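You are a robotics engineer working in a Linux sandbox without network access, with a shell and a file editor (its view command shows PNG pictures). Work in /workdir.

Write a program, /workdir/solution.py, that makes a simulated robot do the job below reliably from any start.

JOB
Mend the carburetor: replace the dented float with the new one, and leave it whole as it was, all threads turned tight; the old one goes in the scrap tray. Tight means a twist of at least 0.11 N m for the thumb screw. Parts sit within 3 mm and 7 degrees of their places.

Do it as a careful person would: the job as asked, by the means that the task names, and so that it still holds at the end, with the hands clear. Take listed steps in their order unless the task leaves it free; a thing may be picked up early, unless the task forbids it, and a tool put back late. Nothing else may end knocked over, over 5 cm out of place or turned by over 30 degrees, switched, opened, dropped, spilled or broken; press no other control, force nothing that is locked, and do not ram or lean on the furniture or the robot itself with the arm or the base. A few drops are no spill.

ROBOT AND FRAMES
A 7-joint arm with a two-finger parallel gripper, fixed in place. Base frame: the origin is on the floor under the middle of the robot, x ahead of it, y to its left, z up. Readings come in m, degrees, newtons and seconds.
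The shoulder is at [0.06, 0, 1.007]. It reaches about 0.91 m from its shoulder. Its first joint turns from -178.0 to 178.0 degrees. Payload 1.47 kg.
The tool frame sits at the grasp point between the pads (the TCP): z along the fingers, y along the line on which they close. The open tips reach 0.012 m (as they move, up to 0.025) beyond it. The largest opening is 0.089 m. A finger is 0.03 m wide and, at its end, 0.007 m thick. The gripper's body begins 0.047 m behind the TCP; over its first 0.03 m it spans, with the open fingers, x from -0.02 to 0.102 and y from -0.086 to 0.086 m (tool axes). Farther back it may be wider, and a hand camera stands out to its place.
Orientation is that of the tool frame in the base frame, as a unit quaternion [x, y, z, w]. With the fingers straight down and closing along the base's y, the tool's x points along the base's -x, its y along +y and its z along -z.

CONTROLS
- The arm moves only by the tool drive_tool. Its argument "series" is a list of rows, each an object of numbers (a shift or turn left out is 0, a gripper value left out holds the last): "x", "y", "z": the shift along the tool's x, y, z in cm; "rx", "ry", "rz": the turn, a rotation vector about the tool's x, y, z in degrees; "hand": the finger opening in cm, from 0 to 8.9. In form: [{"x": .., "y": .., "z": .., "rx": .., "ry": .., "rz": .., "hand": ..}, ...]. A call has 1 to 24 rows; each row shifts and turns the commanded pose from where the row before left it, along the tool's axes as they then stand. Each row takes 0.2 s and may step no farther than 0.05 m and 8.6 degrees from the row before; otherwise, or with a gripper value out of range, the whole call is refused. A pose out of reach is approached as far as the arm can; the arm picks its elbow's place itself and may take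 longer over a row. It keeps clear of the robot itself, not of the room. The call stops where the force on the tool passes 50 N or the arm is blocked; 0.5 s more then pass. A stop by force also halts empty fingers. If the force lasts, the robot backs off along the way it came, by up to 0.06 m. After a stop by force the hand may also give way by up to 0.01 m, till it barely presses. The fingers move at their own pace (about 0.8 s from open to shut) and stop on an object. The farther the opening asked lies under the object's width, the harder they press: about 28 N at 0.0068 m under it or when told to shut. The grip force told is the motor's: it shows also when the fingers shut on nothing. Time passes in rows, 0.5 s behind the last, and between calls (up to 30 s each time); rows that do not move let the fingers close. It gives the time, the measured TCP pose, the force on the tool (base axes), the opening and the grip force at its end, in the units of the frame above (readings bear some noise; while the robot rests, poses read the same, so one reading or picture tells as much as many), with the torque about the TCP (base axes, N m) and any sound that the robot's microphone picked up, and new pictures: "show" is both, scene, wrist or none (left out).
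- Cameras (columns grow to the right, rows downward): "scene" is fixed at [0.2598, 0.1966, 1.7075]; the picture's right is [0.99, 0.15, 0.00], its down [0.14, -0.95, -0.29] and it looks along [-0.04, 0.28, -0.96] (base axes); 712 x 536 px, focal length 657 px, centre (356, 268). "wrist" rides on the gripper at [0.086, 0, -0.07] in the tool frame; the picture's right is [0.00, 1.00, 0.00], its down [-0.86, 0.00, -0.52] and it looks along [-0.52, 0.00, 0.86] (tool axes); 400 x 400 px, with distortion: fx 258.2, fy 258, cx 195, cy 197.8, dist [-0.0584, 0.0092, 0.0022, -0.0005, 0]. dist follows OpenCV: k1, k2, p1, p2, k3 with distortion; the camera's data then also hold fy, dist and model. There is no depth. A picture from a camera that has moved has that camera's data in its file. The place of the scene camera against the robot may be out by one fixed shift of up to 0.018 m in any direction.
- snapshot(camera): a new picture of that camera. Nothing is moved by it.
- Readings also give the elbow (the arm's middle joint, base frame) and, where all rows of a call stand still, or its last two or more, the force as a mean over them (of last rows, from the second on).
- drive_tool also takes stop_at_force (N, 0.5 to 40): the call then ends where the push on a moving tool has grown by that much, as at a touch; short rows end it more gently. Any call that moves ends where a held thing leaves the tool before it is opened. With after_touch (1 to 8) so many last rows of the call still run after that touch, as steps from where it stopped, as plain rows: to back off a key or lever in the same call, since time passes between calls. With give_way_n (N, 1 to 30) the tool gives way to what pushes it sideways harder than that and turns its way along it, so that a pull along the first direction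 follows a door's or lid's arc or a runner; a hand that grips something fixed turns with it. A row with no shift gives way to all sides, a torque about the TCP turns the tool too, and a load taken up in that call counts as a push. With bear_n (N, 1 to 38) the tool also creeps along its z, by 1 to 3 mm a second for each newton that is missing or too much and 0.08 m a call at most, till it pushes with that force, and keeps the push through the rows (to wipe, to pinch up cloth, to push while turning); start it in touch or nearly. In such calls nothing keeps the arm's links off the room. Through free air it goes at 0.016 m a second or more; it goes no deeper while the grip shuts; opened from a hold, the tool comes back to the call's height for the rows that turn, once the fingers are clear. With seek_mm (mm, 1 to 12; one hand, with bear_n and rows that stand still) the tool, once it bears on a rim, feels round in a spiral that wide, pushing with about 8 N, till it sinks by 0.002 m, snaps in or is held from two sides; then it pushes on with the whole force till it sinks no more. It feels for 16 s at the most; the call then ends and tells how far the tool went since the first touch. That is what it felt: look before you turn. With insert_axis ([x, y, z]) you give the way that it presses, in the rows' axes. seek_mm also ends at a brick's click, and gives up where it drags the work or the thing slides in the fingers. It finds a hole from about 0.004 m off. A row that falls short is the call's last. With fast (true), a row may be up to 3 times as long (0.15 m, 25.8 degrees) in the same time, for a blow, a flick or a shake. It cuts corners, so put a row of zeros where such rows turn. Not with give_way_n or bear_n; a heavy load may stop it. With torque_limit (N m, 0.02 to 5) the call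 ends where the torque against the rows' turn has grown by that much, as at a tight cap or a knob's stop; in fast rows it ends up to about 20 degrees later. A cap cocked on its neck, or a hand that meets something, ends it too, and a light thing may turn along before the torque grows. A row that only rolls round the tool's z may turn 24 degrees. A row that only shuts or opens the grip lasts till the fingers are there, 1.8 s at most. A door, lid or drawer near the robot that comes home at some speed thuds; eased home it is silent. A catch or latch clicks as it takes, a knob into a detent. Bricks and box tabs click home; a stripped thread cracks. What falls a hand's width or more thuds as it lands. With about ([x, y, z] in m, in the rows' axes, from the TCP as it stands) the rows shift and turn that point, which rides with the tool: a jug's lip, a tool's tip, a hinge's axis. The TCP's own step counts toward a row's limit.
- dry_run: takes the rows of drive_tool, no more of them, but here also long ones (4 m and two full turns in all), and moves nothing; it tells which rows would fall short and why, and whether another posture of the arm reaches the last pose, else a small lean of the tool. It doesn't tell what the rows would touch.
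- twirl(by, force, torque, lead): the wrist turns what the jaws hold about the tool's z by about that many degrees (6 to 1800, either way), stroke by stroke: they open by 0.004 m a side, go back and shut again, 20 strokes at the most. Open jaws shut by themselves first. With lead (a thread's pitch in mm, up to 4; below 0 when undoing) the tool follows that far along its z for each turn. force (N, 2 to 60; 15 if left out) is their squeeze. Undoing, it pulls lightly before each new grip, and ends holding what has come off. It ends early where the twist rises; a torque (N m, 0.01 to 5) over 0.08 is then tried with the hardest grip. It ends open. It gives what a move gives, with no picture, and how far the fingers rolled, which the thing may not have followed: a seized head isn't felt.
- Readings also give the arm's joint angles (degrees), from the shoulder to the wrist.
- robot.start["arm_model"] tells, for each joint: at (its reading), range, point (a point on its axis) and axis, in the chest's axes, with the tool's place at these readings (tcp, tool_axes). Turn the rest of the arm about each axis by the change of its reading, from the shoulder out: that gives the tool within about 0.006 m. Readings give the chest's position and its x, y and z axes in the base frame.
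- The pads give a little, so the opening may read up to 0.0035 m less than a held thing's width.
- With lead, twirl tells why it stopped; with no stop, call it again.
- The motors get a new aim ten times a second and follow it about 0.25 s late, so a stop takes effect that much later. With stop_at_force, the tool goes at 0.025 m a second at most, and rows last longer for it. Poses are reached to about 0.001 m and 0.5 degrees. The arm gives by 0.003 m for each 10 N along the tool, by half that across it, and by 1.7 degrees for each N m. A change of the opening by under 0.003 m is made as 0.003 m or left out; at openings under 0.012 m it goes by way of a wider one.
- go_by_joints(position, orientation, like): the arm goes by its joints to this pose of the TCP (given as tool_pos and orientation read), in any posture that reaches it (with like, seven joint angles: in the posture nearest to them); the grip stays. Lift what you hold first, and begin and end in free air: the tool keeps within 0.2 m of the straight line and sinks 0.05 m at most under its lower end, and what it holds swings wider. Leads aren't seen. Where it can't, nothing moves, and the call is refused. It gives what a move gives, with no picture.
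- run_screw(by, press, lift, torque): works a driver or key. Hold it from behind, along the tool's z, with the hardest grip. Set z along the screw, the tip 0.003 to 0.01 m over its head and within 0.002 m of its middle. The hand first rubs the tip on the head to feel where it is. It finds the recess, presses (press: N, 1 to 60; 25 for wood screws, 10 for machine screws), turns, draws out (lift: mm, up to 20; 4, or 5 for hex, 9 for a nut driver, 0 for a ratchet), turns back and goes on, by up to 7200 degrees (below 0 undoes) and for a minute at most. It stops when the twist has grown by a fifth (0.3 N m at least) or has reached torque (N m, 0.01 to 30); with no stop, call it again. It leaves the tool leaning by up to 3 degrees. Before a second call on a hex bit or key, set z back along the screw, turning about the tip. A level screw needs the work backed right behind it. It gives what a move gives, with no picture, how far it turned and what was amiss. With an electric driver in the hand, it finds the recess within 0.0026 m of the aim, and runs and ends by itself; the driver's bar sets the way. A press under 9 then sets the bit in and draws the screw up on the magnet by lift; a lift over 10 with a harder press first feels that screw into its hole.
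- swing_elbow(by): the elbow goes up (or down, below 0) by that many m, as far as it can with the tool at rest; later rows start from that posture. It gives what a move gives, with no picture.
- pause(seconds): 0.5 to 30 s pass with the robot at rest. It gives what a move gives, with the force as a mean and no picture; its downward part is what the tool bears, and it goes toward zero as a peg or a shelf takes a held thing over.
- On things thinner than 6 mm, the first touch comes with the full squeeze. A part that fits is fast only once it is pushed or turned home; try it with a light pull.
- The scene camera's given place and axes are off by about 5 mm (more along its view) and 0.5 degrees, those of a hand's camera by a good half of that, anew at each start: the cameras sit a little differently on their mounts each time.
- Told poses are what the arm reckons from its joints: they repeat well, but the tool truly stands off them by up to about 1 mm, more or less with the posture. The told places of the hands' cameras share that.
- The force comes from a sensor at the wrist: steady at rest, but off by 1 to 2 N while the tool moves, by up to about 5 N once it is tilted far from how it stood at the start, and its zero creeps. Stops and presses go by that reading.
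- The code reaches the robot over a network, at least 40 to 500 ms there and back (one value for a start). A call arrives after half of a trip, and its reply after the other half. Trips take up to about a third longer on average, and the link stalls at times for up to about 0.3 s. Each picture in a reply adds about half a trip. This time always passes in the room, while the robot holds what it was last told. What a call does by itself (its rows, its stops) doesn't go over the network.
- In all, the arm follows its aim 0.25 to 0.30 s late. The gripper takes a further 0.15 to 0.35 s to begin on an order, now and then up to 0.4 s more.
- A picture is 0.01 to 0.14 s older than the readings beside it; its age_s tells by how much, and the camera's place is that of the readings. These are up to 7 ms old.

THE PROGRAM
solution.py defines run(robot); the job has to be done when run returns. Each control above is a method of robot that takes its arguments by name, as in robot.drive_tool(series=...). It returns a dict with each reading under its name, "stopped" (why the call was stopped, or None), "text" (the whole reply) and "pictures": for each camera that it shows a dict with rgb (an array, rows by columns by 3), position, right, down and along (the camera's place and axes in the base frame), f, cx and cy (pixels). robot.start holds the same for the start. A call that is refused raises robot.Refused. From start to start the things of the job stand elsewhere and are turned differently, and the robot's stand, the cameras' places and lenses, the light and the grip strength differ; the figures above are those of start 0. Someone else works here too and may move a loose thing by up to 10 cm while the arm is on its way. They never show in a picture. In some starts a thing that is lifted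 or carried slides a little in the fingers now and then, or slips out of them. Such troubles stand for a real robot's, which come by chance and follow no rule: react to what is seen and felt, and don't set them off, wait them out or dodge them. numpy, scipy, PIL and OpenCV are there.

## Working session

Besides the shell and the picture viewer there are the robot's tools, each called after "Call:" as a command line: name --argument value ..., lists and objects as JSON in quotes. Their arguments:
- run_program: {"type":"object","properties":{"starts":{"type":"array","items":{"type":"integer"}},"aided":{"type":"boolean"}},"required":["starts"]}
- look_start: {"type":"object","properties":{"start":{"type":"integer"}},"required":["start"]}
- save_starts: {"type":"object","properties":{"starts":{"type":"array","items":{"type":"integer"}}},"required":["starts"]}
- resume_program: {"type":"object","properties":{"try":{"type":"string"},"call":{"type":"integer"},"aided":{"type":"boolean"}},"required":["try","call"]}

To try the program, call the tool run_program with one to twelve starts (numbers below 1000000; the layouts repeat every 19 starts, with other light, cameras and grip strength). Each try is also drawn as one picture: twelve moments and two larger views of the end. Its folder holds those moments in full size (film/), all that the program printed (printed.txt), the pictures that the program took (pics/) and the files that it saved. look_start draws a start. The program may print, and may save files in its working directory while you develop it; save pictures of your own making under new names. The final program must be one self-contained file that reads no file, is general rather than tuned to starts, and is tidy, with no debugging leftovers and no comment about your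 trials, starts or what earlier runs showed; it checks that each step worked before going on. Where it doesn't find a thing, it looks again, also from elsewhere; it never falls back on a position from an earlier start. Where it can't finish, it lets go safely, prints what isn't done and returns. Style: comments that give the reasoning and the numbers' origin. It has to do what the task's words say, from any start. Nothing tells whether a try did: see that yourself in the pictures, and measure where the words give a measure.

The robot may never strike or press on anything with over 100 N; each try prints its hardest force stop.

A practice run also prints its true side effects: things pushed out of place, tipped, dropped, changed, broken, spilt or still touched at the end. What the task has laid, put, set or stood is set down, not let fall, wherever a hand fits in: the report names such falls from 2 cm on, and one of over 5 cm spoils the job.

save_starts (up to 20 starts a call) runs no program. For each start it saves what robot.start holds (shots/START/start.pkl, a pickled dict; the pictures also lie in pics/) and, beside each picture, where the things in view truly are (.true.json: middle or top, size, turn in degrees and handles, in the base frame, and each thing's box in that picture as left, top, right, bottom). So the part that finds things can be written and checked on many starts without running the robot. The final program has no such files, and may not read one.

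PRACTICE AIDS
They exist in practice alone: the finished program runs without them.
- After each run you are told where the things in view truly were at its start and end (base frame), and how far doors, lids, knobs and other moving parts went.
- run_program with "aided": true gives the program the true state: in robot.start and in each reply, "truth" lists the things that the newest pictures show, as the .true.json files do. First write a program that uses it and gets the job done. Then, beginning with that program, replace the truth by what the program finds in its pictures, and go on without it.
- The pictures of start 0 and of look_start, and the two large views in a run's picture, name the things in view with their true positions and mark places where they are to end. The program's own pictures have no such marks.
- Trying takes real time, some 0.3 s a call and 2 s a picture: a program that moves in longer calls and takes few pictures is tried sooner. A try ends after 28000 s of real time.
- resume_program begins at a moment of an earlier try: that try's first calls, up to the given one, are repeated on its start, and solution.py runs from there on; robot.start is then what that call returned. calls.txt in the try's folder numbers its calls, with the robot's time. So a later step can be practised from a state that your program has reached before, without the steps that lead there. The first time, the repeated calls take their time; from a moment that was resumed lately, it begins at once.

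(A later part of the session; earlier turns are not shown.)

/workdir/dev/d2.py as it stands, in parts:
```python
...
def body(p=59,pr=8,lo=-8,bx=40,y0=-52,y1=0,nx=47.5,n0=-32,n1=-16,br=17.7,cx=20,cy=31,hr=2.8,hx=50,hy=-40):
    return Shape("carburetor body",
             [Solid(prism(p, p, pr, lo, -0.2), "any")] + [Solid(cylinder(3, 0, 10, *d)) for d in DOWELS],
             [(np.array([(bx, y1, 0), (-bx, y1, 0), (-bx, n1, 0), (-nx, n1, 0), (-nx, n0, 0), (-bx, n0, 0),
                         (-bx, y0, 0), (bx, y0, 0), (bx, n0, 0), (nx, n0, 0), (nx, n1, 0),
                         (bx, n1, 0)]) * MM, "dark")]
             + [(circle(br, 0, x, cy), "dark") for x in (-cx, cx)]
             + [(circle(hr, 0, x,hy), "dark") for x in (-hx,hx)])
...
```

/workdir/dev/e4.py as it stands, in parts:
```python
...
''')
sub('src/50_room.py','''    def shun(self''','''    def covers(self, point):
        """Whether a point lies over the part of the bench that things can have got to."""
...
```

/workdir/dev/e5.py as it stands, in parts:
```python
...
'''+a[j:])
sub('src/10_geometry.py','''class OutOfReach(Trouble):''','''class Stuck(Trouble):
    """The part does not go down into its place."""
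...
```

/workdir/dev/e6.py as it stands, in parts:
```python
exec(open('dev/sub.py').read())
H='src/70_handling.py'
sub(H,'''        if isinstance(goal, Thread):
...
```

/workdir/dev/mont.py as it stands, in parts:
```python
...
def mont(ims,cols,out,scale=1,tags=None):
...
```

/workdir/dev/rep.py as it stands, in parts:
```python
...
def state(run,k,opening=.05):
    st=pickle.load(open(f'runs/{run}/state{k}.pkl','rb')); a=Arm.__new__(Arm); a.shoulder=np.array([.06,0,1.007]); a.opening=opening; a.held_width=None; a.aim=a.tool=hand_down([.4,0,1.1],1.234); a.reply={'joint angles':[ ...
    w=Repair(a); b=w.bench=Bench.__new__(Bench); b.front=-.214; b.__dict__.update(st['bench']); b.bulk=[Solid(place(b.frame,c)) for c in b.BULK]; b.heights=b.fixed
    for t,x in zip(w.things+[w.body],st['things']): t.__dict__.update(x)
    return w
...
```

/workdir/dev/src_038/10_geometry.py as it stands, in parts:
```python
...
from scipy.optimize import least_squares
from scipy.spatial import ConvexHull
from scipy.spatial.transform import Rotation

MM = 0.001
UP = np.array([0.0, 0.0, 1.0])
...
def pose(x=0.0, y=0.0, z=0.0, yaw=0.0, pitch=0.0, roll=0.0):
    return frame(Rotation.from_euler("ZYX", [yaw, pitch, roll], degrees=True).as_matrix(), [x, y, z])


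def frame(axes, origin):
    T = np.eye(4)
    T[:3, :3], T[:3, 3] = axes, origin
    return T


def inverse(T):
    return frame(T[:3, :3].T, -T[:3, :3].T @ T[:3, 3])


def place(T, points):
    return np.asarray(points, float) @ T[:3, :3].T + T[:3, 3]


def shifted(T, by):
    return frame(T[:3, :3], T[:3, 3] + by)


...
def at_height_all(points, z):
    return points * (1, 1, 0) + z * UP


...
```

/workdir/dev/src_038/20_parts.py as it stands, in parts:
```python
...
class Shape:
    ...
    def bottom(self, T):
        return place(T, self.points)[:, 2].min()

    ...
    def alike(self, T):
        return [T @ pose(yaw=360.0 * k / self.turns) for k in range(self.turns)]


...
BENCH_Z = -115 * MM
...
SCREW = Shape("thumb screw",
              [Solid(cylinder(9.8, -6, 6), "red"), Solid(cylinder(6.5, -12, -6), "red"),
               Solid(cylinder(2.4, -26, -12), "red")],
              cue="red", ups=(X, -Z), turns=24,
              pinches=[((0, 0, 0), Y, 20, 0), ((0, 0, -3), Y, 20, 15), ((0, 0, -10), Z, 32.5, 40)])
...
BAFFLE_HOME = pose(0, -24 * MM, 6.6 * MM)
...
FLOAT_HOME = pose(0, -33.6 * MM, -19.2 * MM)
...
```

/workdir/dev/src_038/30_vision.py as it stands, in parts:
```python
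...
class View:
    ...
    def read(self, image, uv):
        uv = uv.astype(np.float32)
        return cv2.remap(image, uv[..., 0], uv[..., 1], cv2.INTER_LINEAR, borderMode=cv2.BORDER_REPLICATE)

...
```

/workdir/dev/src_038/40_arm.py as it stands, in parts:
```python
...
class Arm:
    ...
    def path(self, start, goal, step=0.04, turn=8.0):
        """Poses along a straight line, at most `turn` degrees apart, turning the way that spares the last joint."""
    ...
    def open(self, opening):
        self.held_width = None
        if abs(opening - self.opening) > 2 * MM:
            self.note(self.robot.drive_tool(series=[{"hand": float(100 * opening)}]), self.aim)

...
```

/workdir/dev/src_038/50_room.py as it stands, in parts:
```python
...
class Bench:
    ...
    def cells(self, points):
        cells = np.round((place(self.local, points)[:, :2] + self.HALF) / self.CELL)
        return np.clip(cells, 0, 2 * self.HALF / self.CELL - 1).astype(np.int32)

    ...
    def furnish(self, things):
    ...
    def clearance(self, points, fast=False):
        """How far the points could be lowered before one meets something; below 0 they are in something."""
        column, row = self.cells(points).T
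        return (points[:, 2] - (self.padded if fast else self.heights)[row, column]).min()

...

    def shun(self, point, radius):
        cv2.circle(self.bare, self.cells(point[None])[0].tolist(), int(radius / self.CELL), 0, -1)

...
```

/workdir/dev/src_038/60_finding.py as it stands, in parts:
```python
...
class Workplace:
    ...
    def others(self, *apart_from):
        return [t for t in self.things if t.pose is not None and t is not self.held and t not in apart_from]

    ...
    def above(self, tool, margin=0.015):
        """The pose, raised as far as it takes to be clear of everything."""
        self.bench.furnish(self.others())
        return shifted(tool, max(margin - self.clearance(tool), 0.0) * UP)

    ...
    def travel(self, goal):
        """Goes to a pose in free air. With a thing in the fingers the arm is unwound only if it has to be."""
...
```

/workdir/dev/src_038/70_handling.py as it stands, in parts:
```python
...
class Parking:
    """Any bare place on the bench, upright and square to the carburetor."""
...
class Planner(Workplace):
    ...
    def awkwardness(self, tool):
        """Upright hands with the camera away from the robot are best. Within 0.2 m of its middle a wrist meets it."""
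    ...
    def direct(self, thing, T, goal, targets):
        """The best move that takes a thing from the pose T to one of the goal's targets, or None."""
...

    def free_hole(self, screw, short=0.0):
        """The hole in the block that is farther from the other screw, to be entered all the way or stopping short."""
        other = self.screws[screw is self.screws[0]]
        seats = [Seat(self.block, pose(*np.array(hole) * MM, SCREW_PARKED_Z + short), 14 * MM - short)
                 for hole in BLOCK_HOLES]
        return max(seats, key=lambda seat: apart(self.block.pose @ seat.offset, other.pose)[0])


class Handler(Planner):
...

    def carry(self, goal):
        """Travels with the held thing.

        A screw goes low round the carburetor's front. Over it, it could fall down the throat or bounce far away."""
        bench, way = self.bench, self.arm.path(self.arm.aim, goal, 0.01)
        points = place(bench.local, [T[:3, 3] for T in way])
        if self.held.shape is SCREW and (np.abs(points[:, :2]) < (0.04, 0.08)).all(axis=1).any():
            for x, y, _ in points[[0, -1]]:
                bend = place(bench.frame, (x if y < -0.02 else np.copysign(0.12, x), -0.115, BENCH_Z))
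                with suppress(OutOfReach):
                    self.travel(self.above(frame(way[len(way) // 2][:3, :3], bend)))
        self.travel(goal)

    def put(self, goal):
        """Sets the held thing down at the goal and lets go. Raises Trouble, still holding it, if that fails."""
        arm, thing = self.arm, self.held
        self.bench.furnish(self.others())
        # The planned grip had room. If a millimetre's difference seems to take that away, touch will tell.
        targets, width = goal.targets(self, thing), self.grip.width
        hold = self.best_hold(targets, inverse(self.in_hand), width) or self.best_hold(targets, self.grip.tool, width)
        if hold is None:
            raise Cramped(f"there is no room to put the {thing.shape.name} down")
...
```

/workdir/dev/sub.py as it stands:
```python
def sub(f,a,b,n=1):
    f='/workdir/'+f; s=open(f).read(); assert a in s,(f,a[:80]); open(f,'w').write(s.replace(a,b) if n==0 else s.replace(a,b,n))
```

```bash
cd /workdir && grep -l "_run0=_exp" runs/0*/solution.py | cut -d/ -f2 | cut -d_ -f1 | uniq -c; grep -h "EXP [0-9]" runs/0*_start*/log.txt | sed 's/^ *[0-9]* *[0-9.]* *EXP [0-9]* //; s/ calls.*//; s/ | [^]]*\]/]/; s/  */ /g' | sort | cut -c1-110 | head -90
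```

```text
     12 027
      1 028
      1 029
      1 030
      1 032
      1 033
      1 034
      1 035
      1 036
      1 037
low 0 v 0.125 back 0 at [103. 50. 92.] -> [110.0 -128.4 -105.2] ok
low 0 v 0.125 back 0 at [121. 57. 74.] -> [177.3 62.9 -109.0] ok
low 0 v 0.125 back 0 at [131. 72. 70.] -> [316.3 -78.3 -105.2] ok
low 0 v 0.125 back 0 at [146. 52. 70.] -> [113.6 73.9 -109.0] ok
low 0 v 0.125 back 0 at [35. 7. 92.] -> ? FAIL the thumb screw was not found
low 0 v 0.125 back 0 at [42. 12. 92.] -> ? FAIL the thumb screw was not found
low 0 v 0.125 back 0 at [52. 30. 92.] -> [190.2 -43.4 -103.7] ok
low 0 v 0.125 back 0 at [99. 29. 74.] -> [363.2 -13.2 -105.2] FAIL there is no way to take the thumb screw
low 0 v 0.125 back 1 at [ -6. -15. 91.] -> [68.3 16.8 -95.8] FAIL there is no way to take the thumb screw
low 0 v 0.125 back 1 at [ 49. -41. 70.] -> [107.6 21.1 -105.2] ok
low 0 v 0.125 back 1 at [102. 29. 70.] -> [114.7 50.0 -105.2] FAIL the hand met something beside the thumb scr
low 0 v 0.125 back 1 at [120. 59. 70.] -> [125.0 53.4 -104.8] FAIL the hand met something beside the thumb scr
low 0 v 0.125 back 1 at [152. 56. 70.] -> [149.9 52.8 -109.0] FAIL there is no way to take the thumb screw
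low 0 v 0.125 back 1 at [155. 59. 70.] -> [150.4 51.9 -109.0] ok
low 0 v 0.125 back 1 at [158. 58. 70.] -> [115.3 50.4 -105.2] FAIL the hand met something beside the thumb scr
low 0 v 0.125 back 1 at [83. 50. 92.] -> [129.0 -27.6 -105.2] ok
low 0 v 0.125 back 1 at [96. 3. 70.] -> [111.7 -68.8 -105.2] ok
low 1 v 0.04 back 0 at [ -9. -13. 92.] -> [36.9 -23.5 16.7] FAIL the hand met something beside the thumb screw
low 1 v 0.04 back 0 at [ 68. -16. 66.] -> [33.5 176.4 -105.2] ok
low 1 v 0.04 back 0 at [110. 72. 43.] -> [160.7 41.9 -109.0] ok
low 1 v 0.04 back 0 at [136. 43. -7.] -> [129.4 34.9 -89.0] ok
low 1 v 0.04 back 0 at [148. 89. -23.] -> [141.9 81.2 -71.0] ok
low 1 v 0.04 back 0 at [76. -4. 66.] -> [258.5 259.3 -105.2] ok
low 1 v 0.04 back 0 at [86. 9. 66.] -> [108.0 53.6 -105.2] FAIL the hand met something beside the thumb screw
low 1 v 0.04 back 0 at [92. -1. 61.] -> [350.4 5.3 -105.2] FAIL the thumb screw could not be brought to its pl
low 1 v 0.04 back 0 at [97. 25. 43.] -> [68.7 17.1 -94.7] FAIL there is no way to take the thumb screw
low 1 v 0.04 back 1 at [ -6. -10. 91.] -> [-308.0 -36.8 -105.2] ok
low 1 v 0.04 back 1 at [ 65. -26. 66.] -> ? FAIL the thumb screw was not found
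low 1 v 0.04 back 1 at [-21. -24. 76.] -> [-173.9 -108.2 -103.1] ok
low 1 v 0.04 back 1 at [141. 64. 7.] -> [127.0 -15.8 -105.2] ok
low 1 v 0.04 back 1 at [186. 91. -8.] -> [194.7 94.9 -85.0] ok
low 1 v 0.04 back 1 at [24. 1. 92.] -> [35.2 -27.0 15.3] FAIL there is no way to take the thumb screw
low 1 v 0.125 back 0 at [ 7. -8. 91.] -> ? FAIL the thumb screw was not found
low 1 v 0.125 back 0 at [106. 36. 66.] -> [140.6 -1.7 -105.2] ok
low 1 v 0.125 back 0 at [167. 106. 24.] -> [106.4 65.2 -105.2] ok
low 1 v 0.125 back 0 at [167. 81. 38.] -> [118.3 65.8 -109.0] ok
low 1 v 0.125 back 0 at [173. 83. 24.] -> [109.2 31.5 -109.0] FAIL the arm cannot get there
low 1 v 0.125 back 0 at [198. 100. -23.] -> [221.8 57.0 -109.0] ok
low 1 v 0.125 back 0 at [206. 103. -23.] -> [203.9 90.9 -91.3] ok
low 1 v 0.125 back 0 at [208. 106. 54.] -> [224.1 98.0 -109.0] ok
low 1 v 0.125 back 0 at [41. 21. 93.] -> ? FAIL the thumb screw was not found
low 1 v 0.125 back 1 at [ 52. -37. 74.] -> [-5.8 -86.7 -109.0] FAIL there is no way to take the thumb screw
low 1 v 0.125 back 1 at [152. 58. 38.] -> [125.7 36.7 -105.2] FAIL there is no way to take the thumb screw
low 1 v 0.125 back 1 at [169. 80. 38.] -> [192.3 101.1 -88.2] ok
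low 1 v 0.125 back 1 at [26. 3. 92.] -> [48.9 -4.5 13.0] FAIL there is no way to take the thumb screw
low 1 v 0.125 back 1 at [85. 8. 78.] -> [19.2 -90.6 -105.2] FAIL there is no way to take the thumb screw
low 1 v 0.125 back 1 at [87. 13. 61.] -> [170.5 51.2 -103.3] ok
```

```bash
cd /workdir && python3 - <<'P'
exec(open('dev/sub.py').read())
sub('src/50_room.py','''    def shun(self, point, radius):
''','''    def low_way(self, start, end):
        """Up to two bends for a way between two points that keeps to bare bench, 90 mm or more from its edge."""
        # Blurred by a finger's width, the heights tell how high the hand must pass. What falls onto something
        # else is hard to get back, which counts as 40 mm more.
        risk = cv2.GaussianBlur(np.float32(self.heights - self.z + 0.04 * (self.heights > self.z + MM)), (0, 0), 25)
        grid = itertools.product(np.arange(-0.24, 0.25, 0.02), np.arange(self.front + 0.09, 0.12, 0.02), [BENCH_Z])
        points = np.vstack([at_height_all(np.array([start, end]), self.z), place(self.frame, list(grid))])
        legs = points - points[:, None]
        along = points[:, None, None] + np.linspace(0, 1, 16)[:, None] * legs[:, :, None]
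        column, row = self.cells(along.reshape(-1, 3)).T
        # A leg is level, so its worst place counts all along it. Each bend costs as much as 25 mm more of way.
        lengths, worst = np.linalg.norm(legs, axis=2), risk[row, column].reshape(along.shape[:3]).max(axis=2)
        costs = lengths * (worst + 0.02) + (lengths > 0) * 0.025 * 0.02
        bends = np.unravel_index((costs[0][:, None] + costs + costs[1]).argmin(), costs.shape)
        return [points[k] for k in dict.fromkeys(bends) if k > 1]

    def shun(self, point, radius):
''')
s=open('src/70_handling.py').read()
a=s.index('    def carry(self, goal):'); b=s.index('    def put(self, goal):')
s=s[:a]+'''    def carry(self, goal):
        """Travels with the held thing, keeping low: should it slip, it neither bounces far nor falls into something."""
        self.bench.furnish(self.others())
        way = self.arm.path(self.arm.aim, goal)
        for bend in self.bench.low_way(self.arm.aim[:3, 3], goal[:3, 3]):
            with suppress(OutOfReach):
                self.travel(self.above(frame(way[len(way) // 2][:3, :3], bend)))
        self.travel(goal)

'''+s[b:]
open('src/70_handling.py','w').write(s)
P
dev/build.sh; cat dev/off.py | head -30
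cat > dev/t41.py <<'P'
import sys,time,warnings; warnings.simplefilter('ignore'); args=sys.argv[1:]; sys.argv=['x']
exec(open('dev/rep.py').read())
ims=[];lab=[]
for run in eval(args[0]):
    for ks in ((1,2),(3,4),(5,6),(7,8)):
        im=None
        for k,col in zip(ks,((0,0,255),(0,160,0))):
            w=state(run,k); nxt=state(run,k+1)
            name={1:0,2:1}.get(k)
            get=lambda w:{1:w.screws[0],2:w.screws[1],3:w.horn,4:w.baffle,5:w.old_float,6:w.new_float,7:w.baffle,8:w.horn}[k]
            t=get(w); end=get(nxt).pose
            if k==4: t.pose=w.body.pose@BAFFLE_HOME
            if k==5: t.pose=w.body.pose@FLOAT_HOME
            if k==6 and t.pose is None: continue
            for o in (w.block,w.tray):
                if o.pose is None: o.pose=(nxt.block if o is w.block else nxt.tray).pose
            w.bench.furnish(w.others(t))
            if t.shape is SCREW: t.pose=pose(*t.pose[:3,3]); end=pose(*end[:3,3])
            w.threaded=lambda t:False
            m=w.direct(t,t.pose,Parking(),t.shape.alike(end))
            if m is None: print(run,k,'no move'); continue
            a=w.arm; a.opening=m.grip.width; w.held=t; w.in_hand=inverse(m.grip.tool)
            a.aim=a.tool=w.above(m.start.pose@m.grip.tool,.008); pts=[a.aim]
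            def go(legs):
                for L in legs: pts.append(L); a.aim=a.tool=L
            w.go=go; t0=time.time(); w.carry(w.above(shifted(m.end.pose@m.grip.tool,.03*UP))); dt=time.time()-t0
            if im is None: im=cv2.cvtColor(np.clip(255-(w.bench.heights-w.bench.z)*1200-40*(w.bench.heights>w.bench.z+.001),0,255).astype(np.uint8),cv2.COLOR_GRAY2BGR)
            P=w.bench.cells(np.array([T[:3,3] for T in pts])); H=[1000*(t.shape.bottom(T@w.in_hand)-w.bench.z) for T in pts]
            for p,q,h in zip(P,P[1:],H[1:]):
                if np.abs(p-q).max()>3: cv2.line(im,p.tolist(),q.tolist(),col,int(1+h/25))
            print(run[-2:],k,t.shape.name,' '.join('(%d,%d,h%d)'%(*(p-500),h) for p,h in zip(P,H)),'%.1fs'%dt)
        ims.append(cv2.resize(im[280:720,150:850][::-1,:,::-1],(400,252))); lab.append(f'{run[-2:]} {ks}')
mont(ims,4,'v/m.png',1,lab)
P
OMP_NUM_THREADS=1 timeout 500 python3 -u dev/t41.py "['038_start85','038_start88','038_start91','038_start93']"
```

```text
2323 lines
import sys,glob,pickle; sys.path.insert(0,'dev')
exec(''.join(open(f).read() for f in sorted(glob.glob('src/[0-8]*.py'))))
from mont import mont
np.set_printoptions(precision=2,suppress=True,linewidth=200)
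def shots(run): return pickle.load(open(f'runs/{run}/shots.pkl','rb'))
def views(S,c,wood=None):
    fix=frame(turn_matrix(c[3:6]),c[:3]); wood=bench_colour([s['pic'] for s in S]) if wood is None else wood
    mount=np.mean([inverse(frame(s['R'],s['p']))@camera_pose(s['pic']) for s in S],0); u,_,vt=np.linalg.svd(mount[:3,:3]); mount[:3,:3]=u@vt
    return [View(s['pic'],wood,camera_pose(s['pic'])@fix,camera_pose(s['pic'])@inverse(mount),s['w']) for s in S]
def desc(T,C=np.eye(4)):
    T=inverse(C)@T; return np.r_[T[:3,3]*1000,Rotation.from_matrix(T[:3,:3]).as_euler('ZYX',degrees=True)]
def draw(v,items,size=480,margin=12,whole=False):
    E=[e for sh,T in items for e in visible_edges(sh,T,v,())[0]]
    uv=np.vstack([v.project(e[0]) for e in E]) if E and not whole else np.array([[12,12],[388,388.]])
    c=(uv.min(0)+uv.max(0))/2; h=max((uv.max(0)-uv.min(0)).max()/2+margin,20); k=size/(2*h)
    M=np.array([[k,0,size/2-k*c[0]],[0,k,size/2-k*c[1]]])
    im=cv2.warpAffine(v.rgb,M,(size,size),flags=cv2.INTER_CUBIC); im=(255*(im/255.)**.7).astype(np.uint8)
    for P,n,cue in E:
        px=v.project(P); off,good=find_edges(v,cue,px,n,2.5)
        for p,o,g in zip(px,off,good):
            q=M@[*p,1]; cv2.circle(im,(int(q[0]*4),int(q[1]*4)),5,(0,255,255) if g and abs(o)<1.2 else (255,0,255),-1,cv2.LINE_AA,2)
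    return im
85 1 thumb screw (50,-40,h129) (50,-40,h133) (100,-44,h133) (100,-44,h82) (180,56,h52) (192,95,h52) 0.3s
85 2 thumb screw (-50,-40,h129) (-50,-40,h133) (-40,-84,h133) (-40,-84,h118) (-40,-84,h118) (60,-104,h118) (60,-104,h68) (60,-104,h119) (147,95,h119) (147,95,h52) 0.3s
85 3 air horn (0,31,h128) (0,31,h132) (-80,16,h132) (-80,16,h129) (-120,16,h135) (-245,-40,h51) 0.2s
85 4 baffle (0,-24,h122) (0,-24,h129) (40,-64,h129) (40,-64,h129) (80,-84,h123) (80,-84,h126) (179,-20,h126) (179,-20,h52) 0.2s
85 5 dented float (0,-31,h122) (0,-31,h129) (-60,-24,h129) (-60,-24,h129) (-60,-24,h129) (-100,-4,h129) (-100,-4,h119) (-190,110,h52) 0.3s
038_start85 6 no move
85 7 baffle (179,-20,h45) (179,-20,h126) (80,-84,h126) (80,-84,h123) (40,-64,h129) (0,-23,h139) 0.2s
85 8 air horn (-245,-40,h44) (-245,-40,h129) (-120,-4,h129) (-120,-4,h129) (-120,-4,h132) (-80,16,h132) (-80,16,h129) (-80,16,h145) (0,31,h145) (0,31,h145) 0.3s
88 1 thumb screw (50,-40,h129) (50,-40,h133) (80,-24,h133) (80,-24,h118) (80,-24,h118) (100,-4,h118) (100,-4,h98) (193,92,h52) 0.2s
88 2 thumb screw (-50,-40,h129) (-50,-40,h133) (-100,-24,h133) (-100,-24,h110) (-100,-24,h110) (-100,116,h110) (-100,116,h52) (149,93,h52) 0.2s
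88 3 air horn (0,31,h128) (0,31,h132) (-80,16,h132) (-80,16,h129) (-80,16,h132) (-120,-4,h132) (-120,-4,h129) (-120,-4,h129) (-220,-71,h129) (-220,-71,h51) 0.2s
88 4 baffle (0,-24,h122) (0,-24,h129) (80,-24,h129) (80,-24,h129) (80,-24,h129) (120,-24,h129) (120,-24,h73) (205,-24,h52) 0.2s
88 5 dented float (0,-30,h122) (0,-30,h129) (0,-64,h129) (0,-64,h129) (0,-64,h129) (-20,-104,h129) (-20,-104,h109) (-43,-134,h68) 0.2s
038_start88 6 no move
88 7 baffle (205,-24,h45) (100,-84,h87) (100,-84,h129) (60,-64,h129) (60,-64,h129) (0,-24,h139) 0.2s
88 8 air horn (-220,-71,h45) (-220,-71,h129) (-120,-4,h129) (-120,-4,h129) (-120,-4,h132) (-80,16,h132) (-80,16,h129) (-80,16,h145) (0,30,h145) (0,30,h145) 0.2s
91 1 thumb screw (50,-40,h129) (50,-40,h133) (100,-44,h133) (100,-44,h110) (180,56,h52) (193,94,h52) 0.2s
91 2 thumb screw (-50,-40,h129) (-50,-40,h133) (-40,-84,h133) (-40,-84,h118) (-40,-84,h118) (60,-104,h118) (60,-104,h68) (60,-104,h119) (148,95,h119) (148,95,h52) 0.2s
91 3 air horn (0,31,h128) (0,31,h132) (80,36,h132) (80,36,h129) (120,36,h129) (120,36,h129) (241,6,h129) (241,6,h52) 0.2s
91 4 baffle (0,-24,h122) (0,-24,h129) (-20,-64,h129) (-20,-64,h129) (-40,-104,h111) (-229,-104,h52) 0.2s
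91 5 dented float (1,-31,h122) (1,-31,h129) (-40,-44,h129) (-40,-44,h129) (-80,-44,h129) (-80,-44,h129) (-178,54,h129) (-178,54,h52) 0.2s
91 6 new float (151,-146,h44) (20,-124,h109) (20,-124,h129) (0,-84,h129) (0,-84,h129) (1,-30,h129) 0.2s
91 7 baffle (-229,-104,h45) (-40,-104,h111) (-20,-64,h129) (0,-24,h139) 0.2s
91 8 air horn (241,6,h45) (241,6,h129) (120,36,h129) (120,36,h129) (80,36,h129) (80,36,h144) (0,31,h144) (0,31,h144) 0.3s
93 1 thumb screw (50,-40,h129) (50,-40,h133) (100,-40,h133) (100,-40,h82) (180,60,h52) (189,98,h52) 0.2s
93 2 thumb screw (-50,-40,h129) (-50,-40,h133) (-40,-80,h133) (-40,-80,h118) (-40,-80,h118) (80,-100,h118) (80,-100,h79) (80,-100,h115) (145,107,h115) (145,107,h52) 0.2s
93 3 air horn (0,31,h128) (0,31,h135) (-80,20,h135) (-80,20,h135) (-120,0,h129) (-120,0,h129) (-174,-88,h129) (-174,-88,h52) 0.2s
93 4 baffle (0,-24,h122) (0,-24,h126) (40,-80,h126) (40,-80,h123) (80,-100,h111) (80,-100,h126) (180,-15,h126) (180,-15,h52) 0.2s
93 5 dented float (0,-30,h122) (0,-30,h129) (-60,-80,h129) (-60,-80,h129) (-60,-80,h129) (-180,-20,h129) (-180,-20,h52) (-239,29,h52) 0.2s
93 6 new float (-114,96,h44) (-114,96,h96) (-120,0,h96) (-120,0,h96) (-120,0,h129) (-80,-20,h129) (-80,-20,h129) (0,-32,h129) 0.2s
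93 7 baffle (180,-15,h45) (180,-15,h126) (80,-80,h126) (80,-80,h123) (40,-60,h129) (-1,-23,h139) 0.2s
93 8 air horn (-174,-88,h45) (-174,-88,h129) (-120,0,h129) (-120,0,h129) (-80,20,h135) (-80,20,h145) (0,32,h145) (0,32,h145) 0.2s
```

View /workdir/v/m.png

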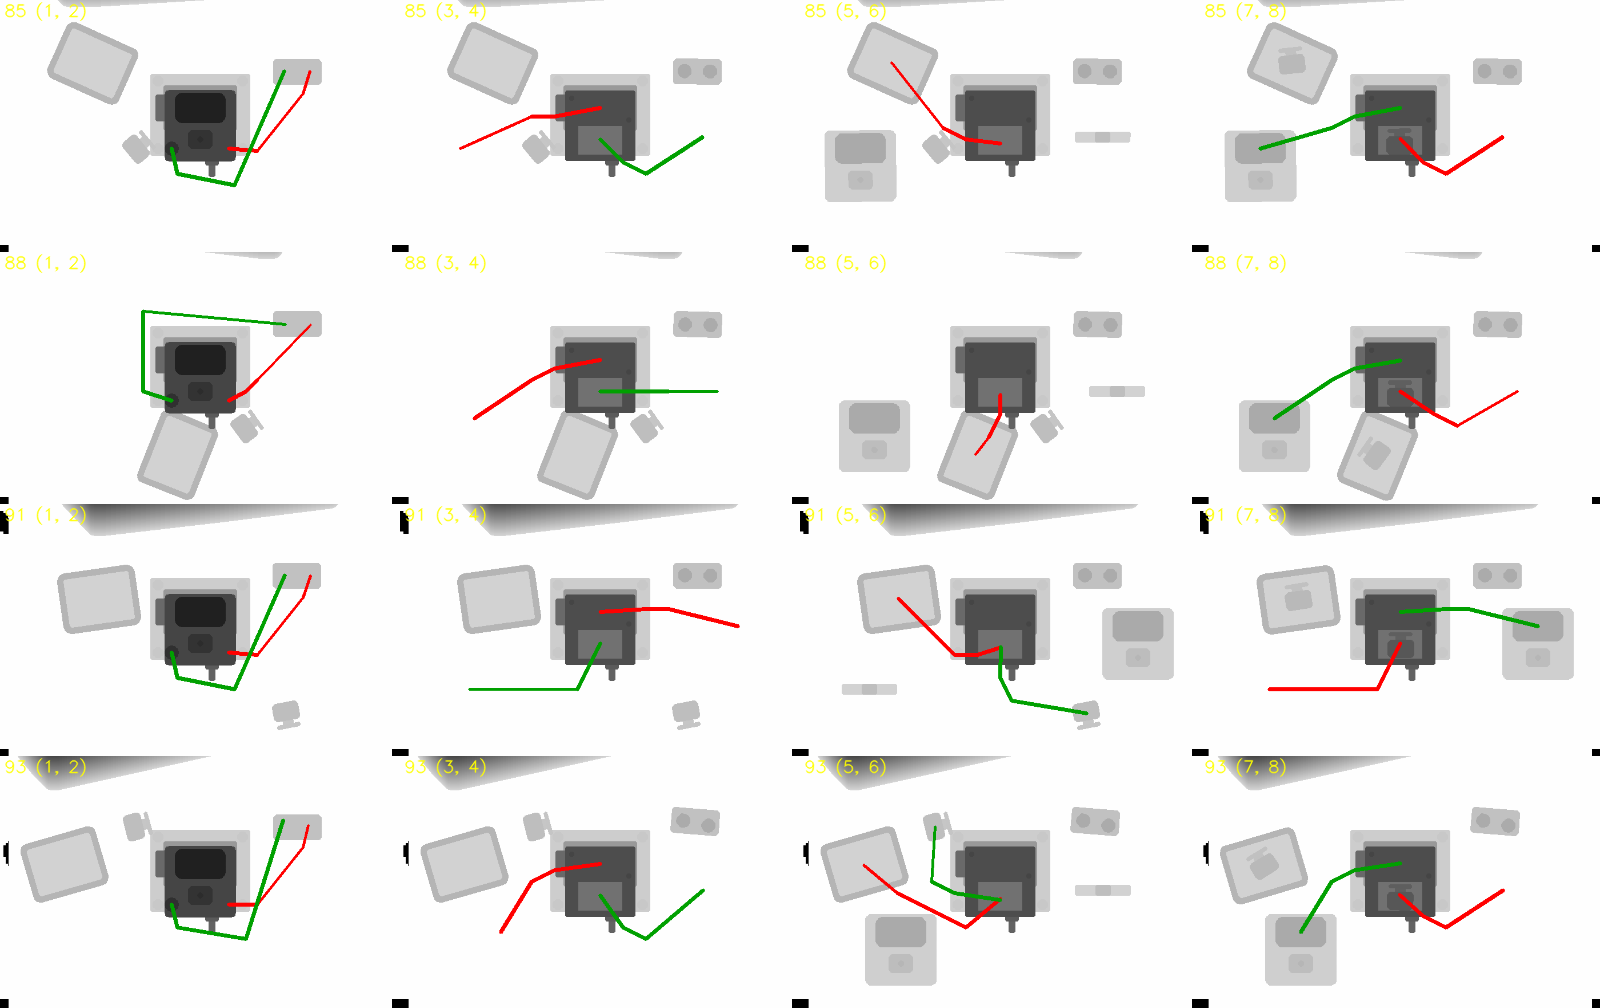

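```bash
cd /workdir && python3 - <<'P'
s=open('src/50_room.py').read()
a=s.index('    def low_way(self'); b=s.index('    def shun(self')
open('src/50_room.py','w').write(s[:a]+s[b:])
s=open('src/70_handling.py').read()
a=s.index('    def carry(self, goal):'); b=s.index('    def put(self, goal):')
s=s[:a]+'''    def carry(self, goal):
        """Travels with the held thing, keeping low: should it slip, it neither bounces far nor falls into something."""
        for bend in self.low_way(self.arm.aim, goal):
            with suppress(OutOfReach):
                self.travel(self.above(bend))
        self.travel(goal)

'''+s[b:]
a=s.index('    def free_hole(self')
s=s[:a]+'''    def low_way(self, start, goal):
        """Up to two poses by way of which the hand stays low over bare bench, 90 mm or more from its edge."""
        bench = self.bench
        bench.furnish(self.others())
        # The hand is turned while it is high, so at the bends it stands as at the lower end.
        axes = min(start, goal, key=lambda T: T[2, 3])[:3, :3]
        grid = itertools.product(np.arange(-0.26, 0.27, 0.02), np.arange(bench.front + 0.09, 0.13, 0.02), [BENCH_Z])
        bends = [frame(axes, point) for point in place(bench.frame, list(grid))]
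        points = at_height_all(np.array([T[:3, 3] for T in [start, goal] + bends]), bench.z)
        # A place's risk is how much higher than elsewhere the hand must pass there. What falls onto something else
        # is hard to get back, which counts as 40 mm more.
        rises = np.array([np.isinf(self.awkwardness(T)) - self.clearance(T) for T in bends])
        risk, (column, row) = 0.04 * (bench.heights > bench.z + 1 * MM), bench.cells(points[2:]).T
        risk[row, column] += rises - rises.min()
        risk = cv2.dilate(risk, np.ones((31, 31)))
        legs = points - points[:, None]
        along = points[:, None, None] + np.linspace(0, 1, 16)[:, None] * legs[:, :, None]
        column, row = bench.cells(along.reshape(-1, 3)).T
        # A leg's worst place sets its height all along. At the lowest it counts as 10 mm high, and a bend as 50 mm long.
        lengths, worst = np.linalg.norm(legs, axis=2), risk[row, column].reshape(along.shape[:3]).max(axis=2)
        costs = lengths * (worst + 0.01) + (lengths > 0) * 0.05 * 0.01
        best = np.unravel_index((costs[0][:, None] + costs + costs[1]).argmin(), costs.shape)
        return [bends[k - 2] for k in dict.fromkeys(best) if k > 1]

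'''+s[a:]
open('src/70_handling.py','w').write(s)
P
dev/build.sh; sed -i "s/print(run\[-2:\],k,t.shape.name,' '.join('(%d,%d,h%d)'%(\*(p-500),h) for p,h in zip(P,H))/print(run[-2:],k,t.shape.name,' '.join(dict.fromkeys('(%d,%d,h%d)'%(*(p-500),h) for p,h in zip(P[1:],H[1:])))/" dev/t41.py; OMP_NUM_THREADS=1 timeout 500 python3 -u dev/t41.py "['038_start85','038_start88','038_start91','038_start93']"
```

```text
2329 lines
85 1 thumb screw (50,-40,h133) (120,-44,h133) (120,-44,h68) (180,56,h52) (192,95,h52) 0.4s
85 2 thumb screw (-50,-40,h133) (-20,-104,h133) (-20,-104,h85) (-20,-104,h94) (100,-104,h94) (100,-104,h68) (100,-104,h79) (147,95,h79) (147,95,h52) 0.3s
85 3 air horn (0,31,h135) (-100,16,h135) (-160,16,h135) (-160,16,h51) (-245,-40,h51) 0.3s
85 4 baffle (0,-24,h126) (20,-124,h126) (20,-124,h54) (120,-124,h52) (179,-20,h52) 0.3s
85 5 dented float (0,-31,h126) (-120,-4,h126) (-120,-4,h95) (-160,36,h52) (-190,110,h52) 0.3s
038_start85 6 no move
85 7 baffle (179,-20,h52) (120,-124,h52) (0,-124,h54) (0,-124,h139) (0,-23,h139) 0.4s
85 8 air horn (-245,-40,h51) (-160,16,h51) (-160,16,h135) (-100,16,h135) (0,31,h145) 0.3s
88 1 thumb screw (50,-40,h133) (120,-44,h133) (120,-44,h68) (180,56,h52) (193,92,h52) 0.3s
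88 2 thumb screw (-50,-40,h133) (-100,-24,h133) (-100,-24,h82) (-100,-24,h95) (-100,96,h95) (-100,96,h52) (149,93,h52) 0.3s
88 3 air horn (0,31,h134) (-100,56,h134) (-140,76,h134) (-140,76,h51) (-220,-71,h51) 0.3s
88 4 baffle (0,-24,h126) (120,-24,h126) (120,-24,h73) (140,-24,h73) (140,-24,h52) (205,-24,h52) 0.2s
88 5 dented float (0,-30,h126) (-40,-124,h126) (-40,-124,h77) (-43,-134,h68) 0.3s
038_start88 6 no move
88 7 baffle (205,-24,h52) (140,-24,h52) (140,-24,h73) (120,-24,h73) (120,-24,h139) (0,-24,h139) 0.3s
88 8 air horn (-220,-71,h51) (-140,76,h51) (-140,76,h134) (-100,56,h134) (-100,56,h145) (0,30,h145) 0.3s
91 1 thumb screw (50,-40,h133) (120,-44,h133) (120,-44,h68) (180,56,h52) (193,94,h52) 0.3s
91 2 thumb screw (-50,-40,h133) (-20,-104,h133) (-20,-104,h85) (-20,-104,h94) (100,-104,h94) (100,-104,h68) (100,-104,h79) (148,95,h79) (148,95,h52) 0.3s
91 3 air horn (0,31,h132) (100,36,h132) (100,36,h129) (140,36,h129) (140,36,h52) (241,6,h52) 0.3s
91 4 baffle (0,-24,h129) (-20,-64,h129) (-60,-104,h129) (-60,-104,h54) (-229,-104,h52) 0.3s
91 5 dented float (1,-31,h126) (-120,-24,h126) (-120,-24,h91) (-160,-4,h52) (-178,54,h52) 0.3s
91 6 new float (151,-146,h59) (0,-124,h59) (0,-124,h129) (0,-64,h129) (1,-30,h129) 0.3s
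91 7 baffle (-229,-104,h54) (-60,-104,h54) (-60,-104,h129) (-20,-64,h129) (0,-24,h139) 0.3s
91 8 air horn (241,6,h52) (140,36,h52) (140,36,h129) (100,36,h129) (100,36,h144) (0,31,h144) 0.3s
93 1 thumb screw (50,-40,h133) (120,-40,h133) (120,-40,h68) (180,40,h52) (189,98,h52) 0.3s
93 2 thumb screw (-50,-40,h133) (-40,-120,h133) (-40,-120,h69) (100,-120,h69) (100,-120,h52) (100,-120,h79) (145,107,h79) (145,107,h52) 0.3s
93 3 air horn (0,31,h132) (-100,-20,h132) (-100,-20,h129) (-140,-40,h129) (-140,-40,h51) (-174,-88,h52) 0.4s
93 4 baffle (0,-24,h126) (0,-120,h126) (0,-120,h54) (120,-120,h52) (180,-15,h52) 0.3s
93 5 dented float (0,-30,h127) (-100,-20,h127) (-120,-20,h91) (-239,29,h52) 0.3s
93 6 new float (-120,100,h51) (-120,-20,h51) (-120,-20,h129) (0,-32,h129) 0.3s
93 7 baffle (180,-15,h52) (120,-120,h52) (0,-120,h54) (0,-120,h139) (-1,-23,h139) 0.3s
93 8 air horn (-174,-88,h51) (-140,-40,h51) (-140,-40,h129) (-100,0,h129) (-100,0,h145) (0,32,h145) 0.3s
```

View /workdir/v/m.png

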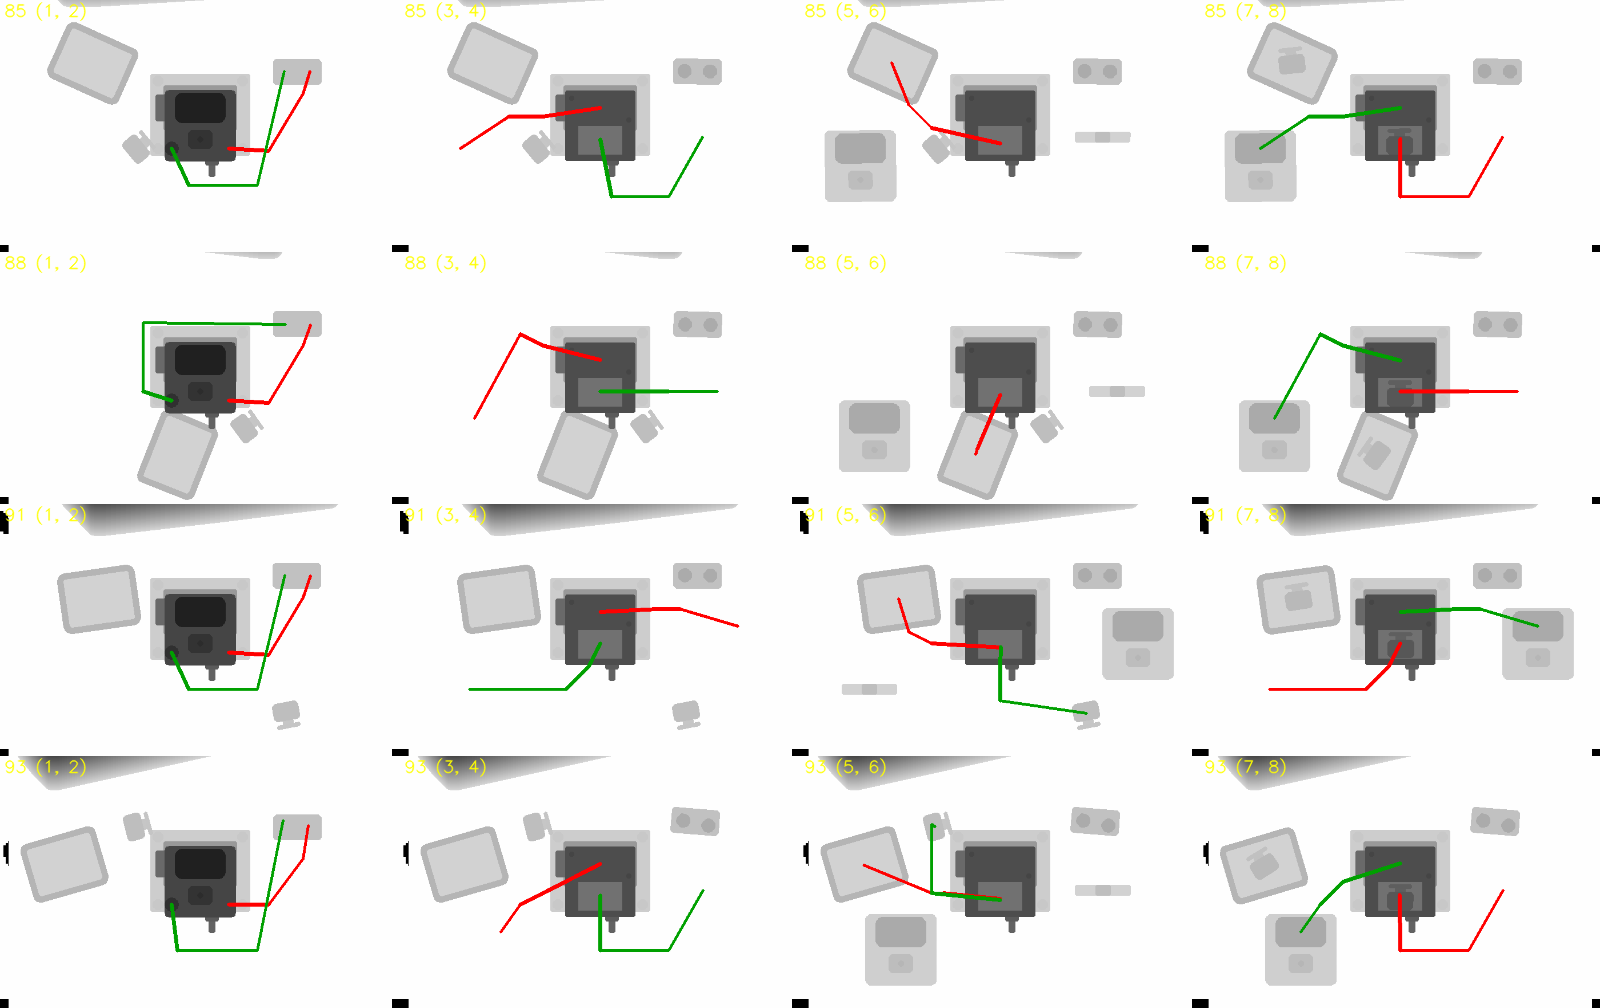

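```bash
cd /workdir && python3 - <<'P'
exec(open('dev/sub.py').read())
s=open('src/70_handling.py').read()
a=s.index('    def low_way(self'); b=s.index('    def free_hole(self')
s=s[:a]+'''    def low_way(self, start, goal):
        """The poses by way of which the hand stays low over open bench, 90 mm or more from its edge."""
        bench = self.bench
        bench.furnish(self.others())
        # The hand is turned while it is high, so at the bends it stands as at the lower end.
        axes = min(start, goal, key=lambda T: T[2, 3])[:3, :3]
        grid = itertools.product(np.arange(-0.26, 0.27, 0.02), np.arange(bench.front + 0.09, 0.15, 0.02), [BENCH_Z])
        tools = [start, goal] + [frame(axes, point) for point in place(bench.frame, list(grid))]
        points = at_height_all(np.array([T[:3, 3] for T in tools]), bench.z)
        # A place's risk is how much higher than elsewhere the hand must pass there. What falls onto something else
        # or within 60 mm of it is harder to get back, which counts as up to 50 mm more.
        rises = np.array([np.isinf(self.awkwardness(T)) - self.clearance(T) for T in tools[2:]])
        risk, (column, row) = np.zeros_like(bench.heights), bench.cells(points[2:]).T
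        risk[row, column] = rises - rises.min()
        room = cv2.distanceTransform(np.uint8(bench.heights < bench.z + 1 * MM), cv2.DIST_L2, 5) * bench.CELL
        risk = cv2.dilate(risk, np.ones((25, 25))) + np.interp(room, (0, 0.06), (0.05, 0))
        # A leg's worst place sets its height all along. No way is free of risk, and a bend counts as 40 mm of way.
        legs = points - points[:, None]
        along = points[:, None, None] + np.linspace(0, 1, 16)[:, None] * legs[:, :, None]
        column, row = bench.cells(along.reshape(-1, 3)).T
        worst = risk[row, column].reshape(along.shape[:3]).max(axis=2)
        costs = (np.linalg.norm(legs, axis=2) + 0.04) * (worst + 0.01)
        onward = dijkstra(costs, directed=False, indices=1, return_predecessors=True)[1]
        way = [onward[0]]
        while way[-1] != 1:
            way.append(onward[way[-1]])
        return [tools[k] for k in way[:-1]]

'''+s[b:]
open('src/70_handling.py','w').write(s)
sub('src/10_geometry.py','from scipy.spatial import ConvexHull\n','from scipy.sparse.csgraph import dijkstra\nfrom scipy.spatial import ConvexHull\n')
P
dev/build.sh; awk 'length>120' src/*.py; OMP_NUM_THREADS=1 timeout 500 python3 -u dev/t41.py "['038_start85','038_start88','038_start91','038_start93']" | grep " [1245] "
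```

```text
2334 lines
85 1 thumb screw (50,-40,h133) (120,-44,h133) (120,-44,h68) (192,95,h52) 0.4s
85 2 thumb screw (-50,-40,h133) (-20,-124,h133) (-20,-124,h69) (80,-124,h69) (80,-124,h52) (140,-124,h52) (160,-4,h52) (160,16,h52) (147,95,h52) 0.4s
85 4 baffle (0,-24,h126) (60,-124,h126) (60,-124,h54) (120,-124,h52) (179,-20,h52) 0.4s
85 5 dented float (0,-31,h126) (-140,-4,h126) (-140,-4,h68) (-190,110,h52) 0.3s
88 1 thumb screw (50,-40,h133) (140,-24,h133) (140,-24,h52) (180,16,h52) (193,92,h52) 0.3s
88 2 thumb screw (-50,-40,h133) (-140,-24,h133) (-140,-24,h52) (-160,-4,h52) (-140,136,h52) (80,136,h52) (149,93,h52) 0.3s
88 4 baffle (0,-24,h126) (140,-24,h126) (140,-24,h52) (205,-24,h52) 0.3s
88 5 dented float (0,-30,h126) (-43,-134,h126) (-43,-134,h68) 0.3s
91 1 thumb screw (50,-40,h133) (120,-24,h133) (120,-24,h68) (193,94,h52) 0.3s
91 2 thumb screw (-50,-40,h133) (-20,-124,h133) (-20,-124,h69) (40,-124,h69) (40,-124,h57) (40,-124,h82) (140,-84,h82) (140,-84,h52) (140,-64,h52) (160,16,h52) (148,95,h52) 0.4s
91 4 baffle (0,-24,h126) (-60,-104,h126) (-60,-104,h54) (-100,-124,h52) (-229,-104,h52) 0.4s
91 5 dented float (1,-31,h126) (-140,16,h126) (-140,16,h68) (-178,54,h52) 0.3s
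93 1 thumb screw (50,-40,h133) (120,-40,h133) (120,-40,h68) (189,98,h52) 0.3s
93 2 thumb screw (-50,-40,h133) (-20,-120,h133) (-20,-120,h69) (80,-120,h69) (80,-120,h52) (140,-100,h52) (160,20,h52) (145,107,h52) 0.4s
93 4 baffle (0,-24,h126) (60,-120,h126) (60,-120,h54) (120,-120,h52) (180,-15,h52) 0.3s
93 5 dented float (0,-30,h126) (-140,-20,h126) (-140,-20,h53) (-239,29,h52) 0.3s
```

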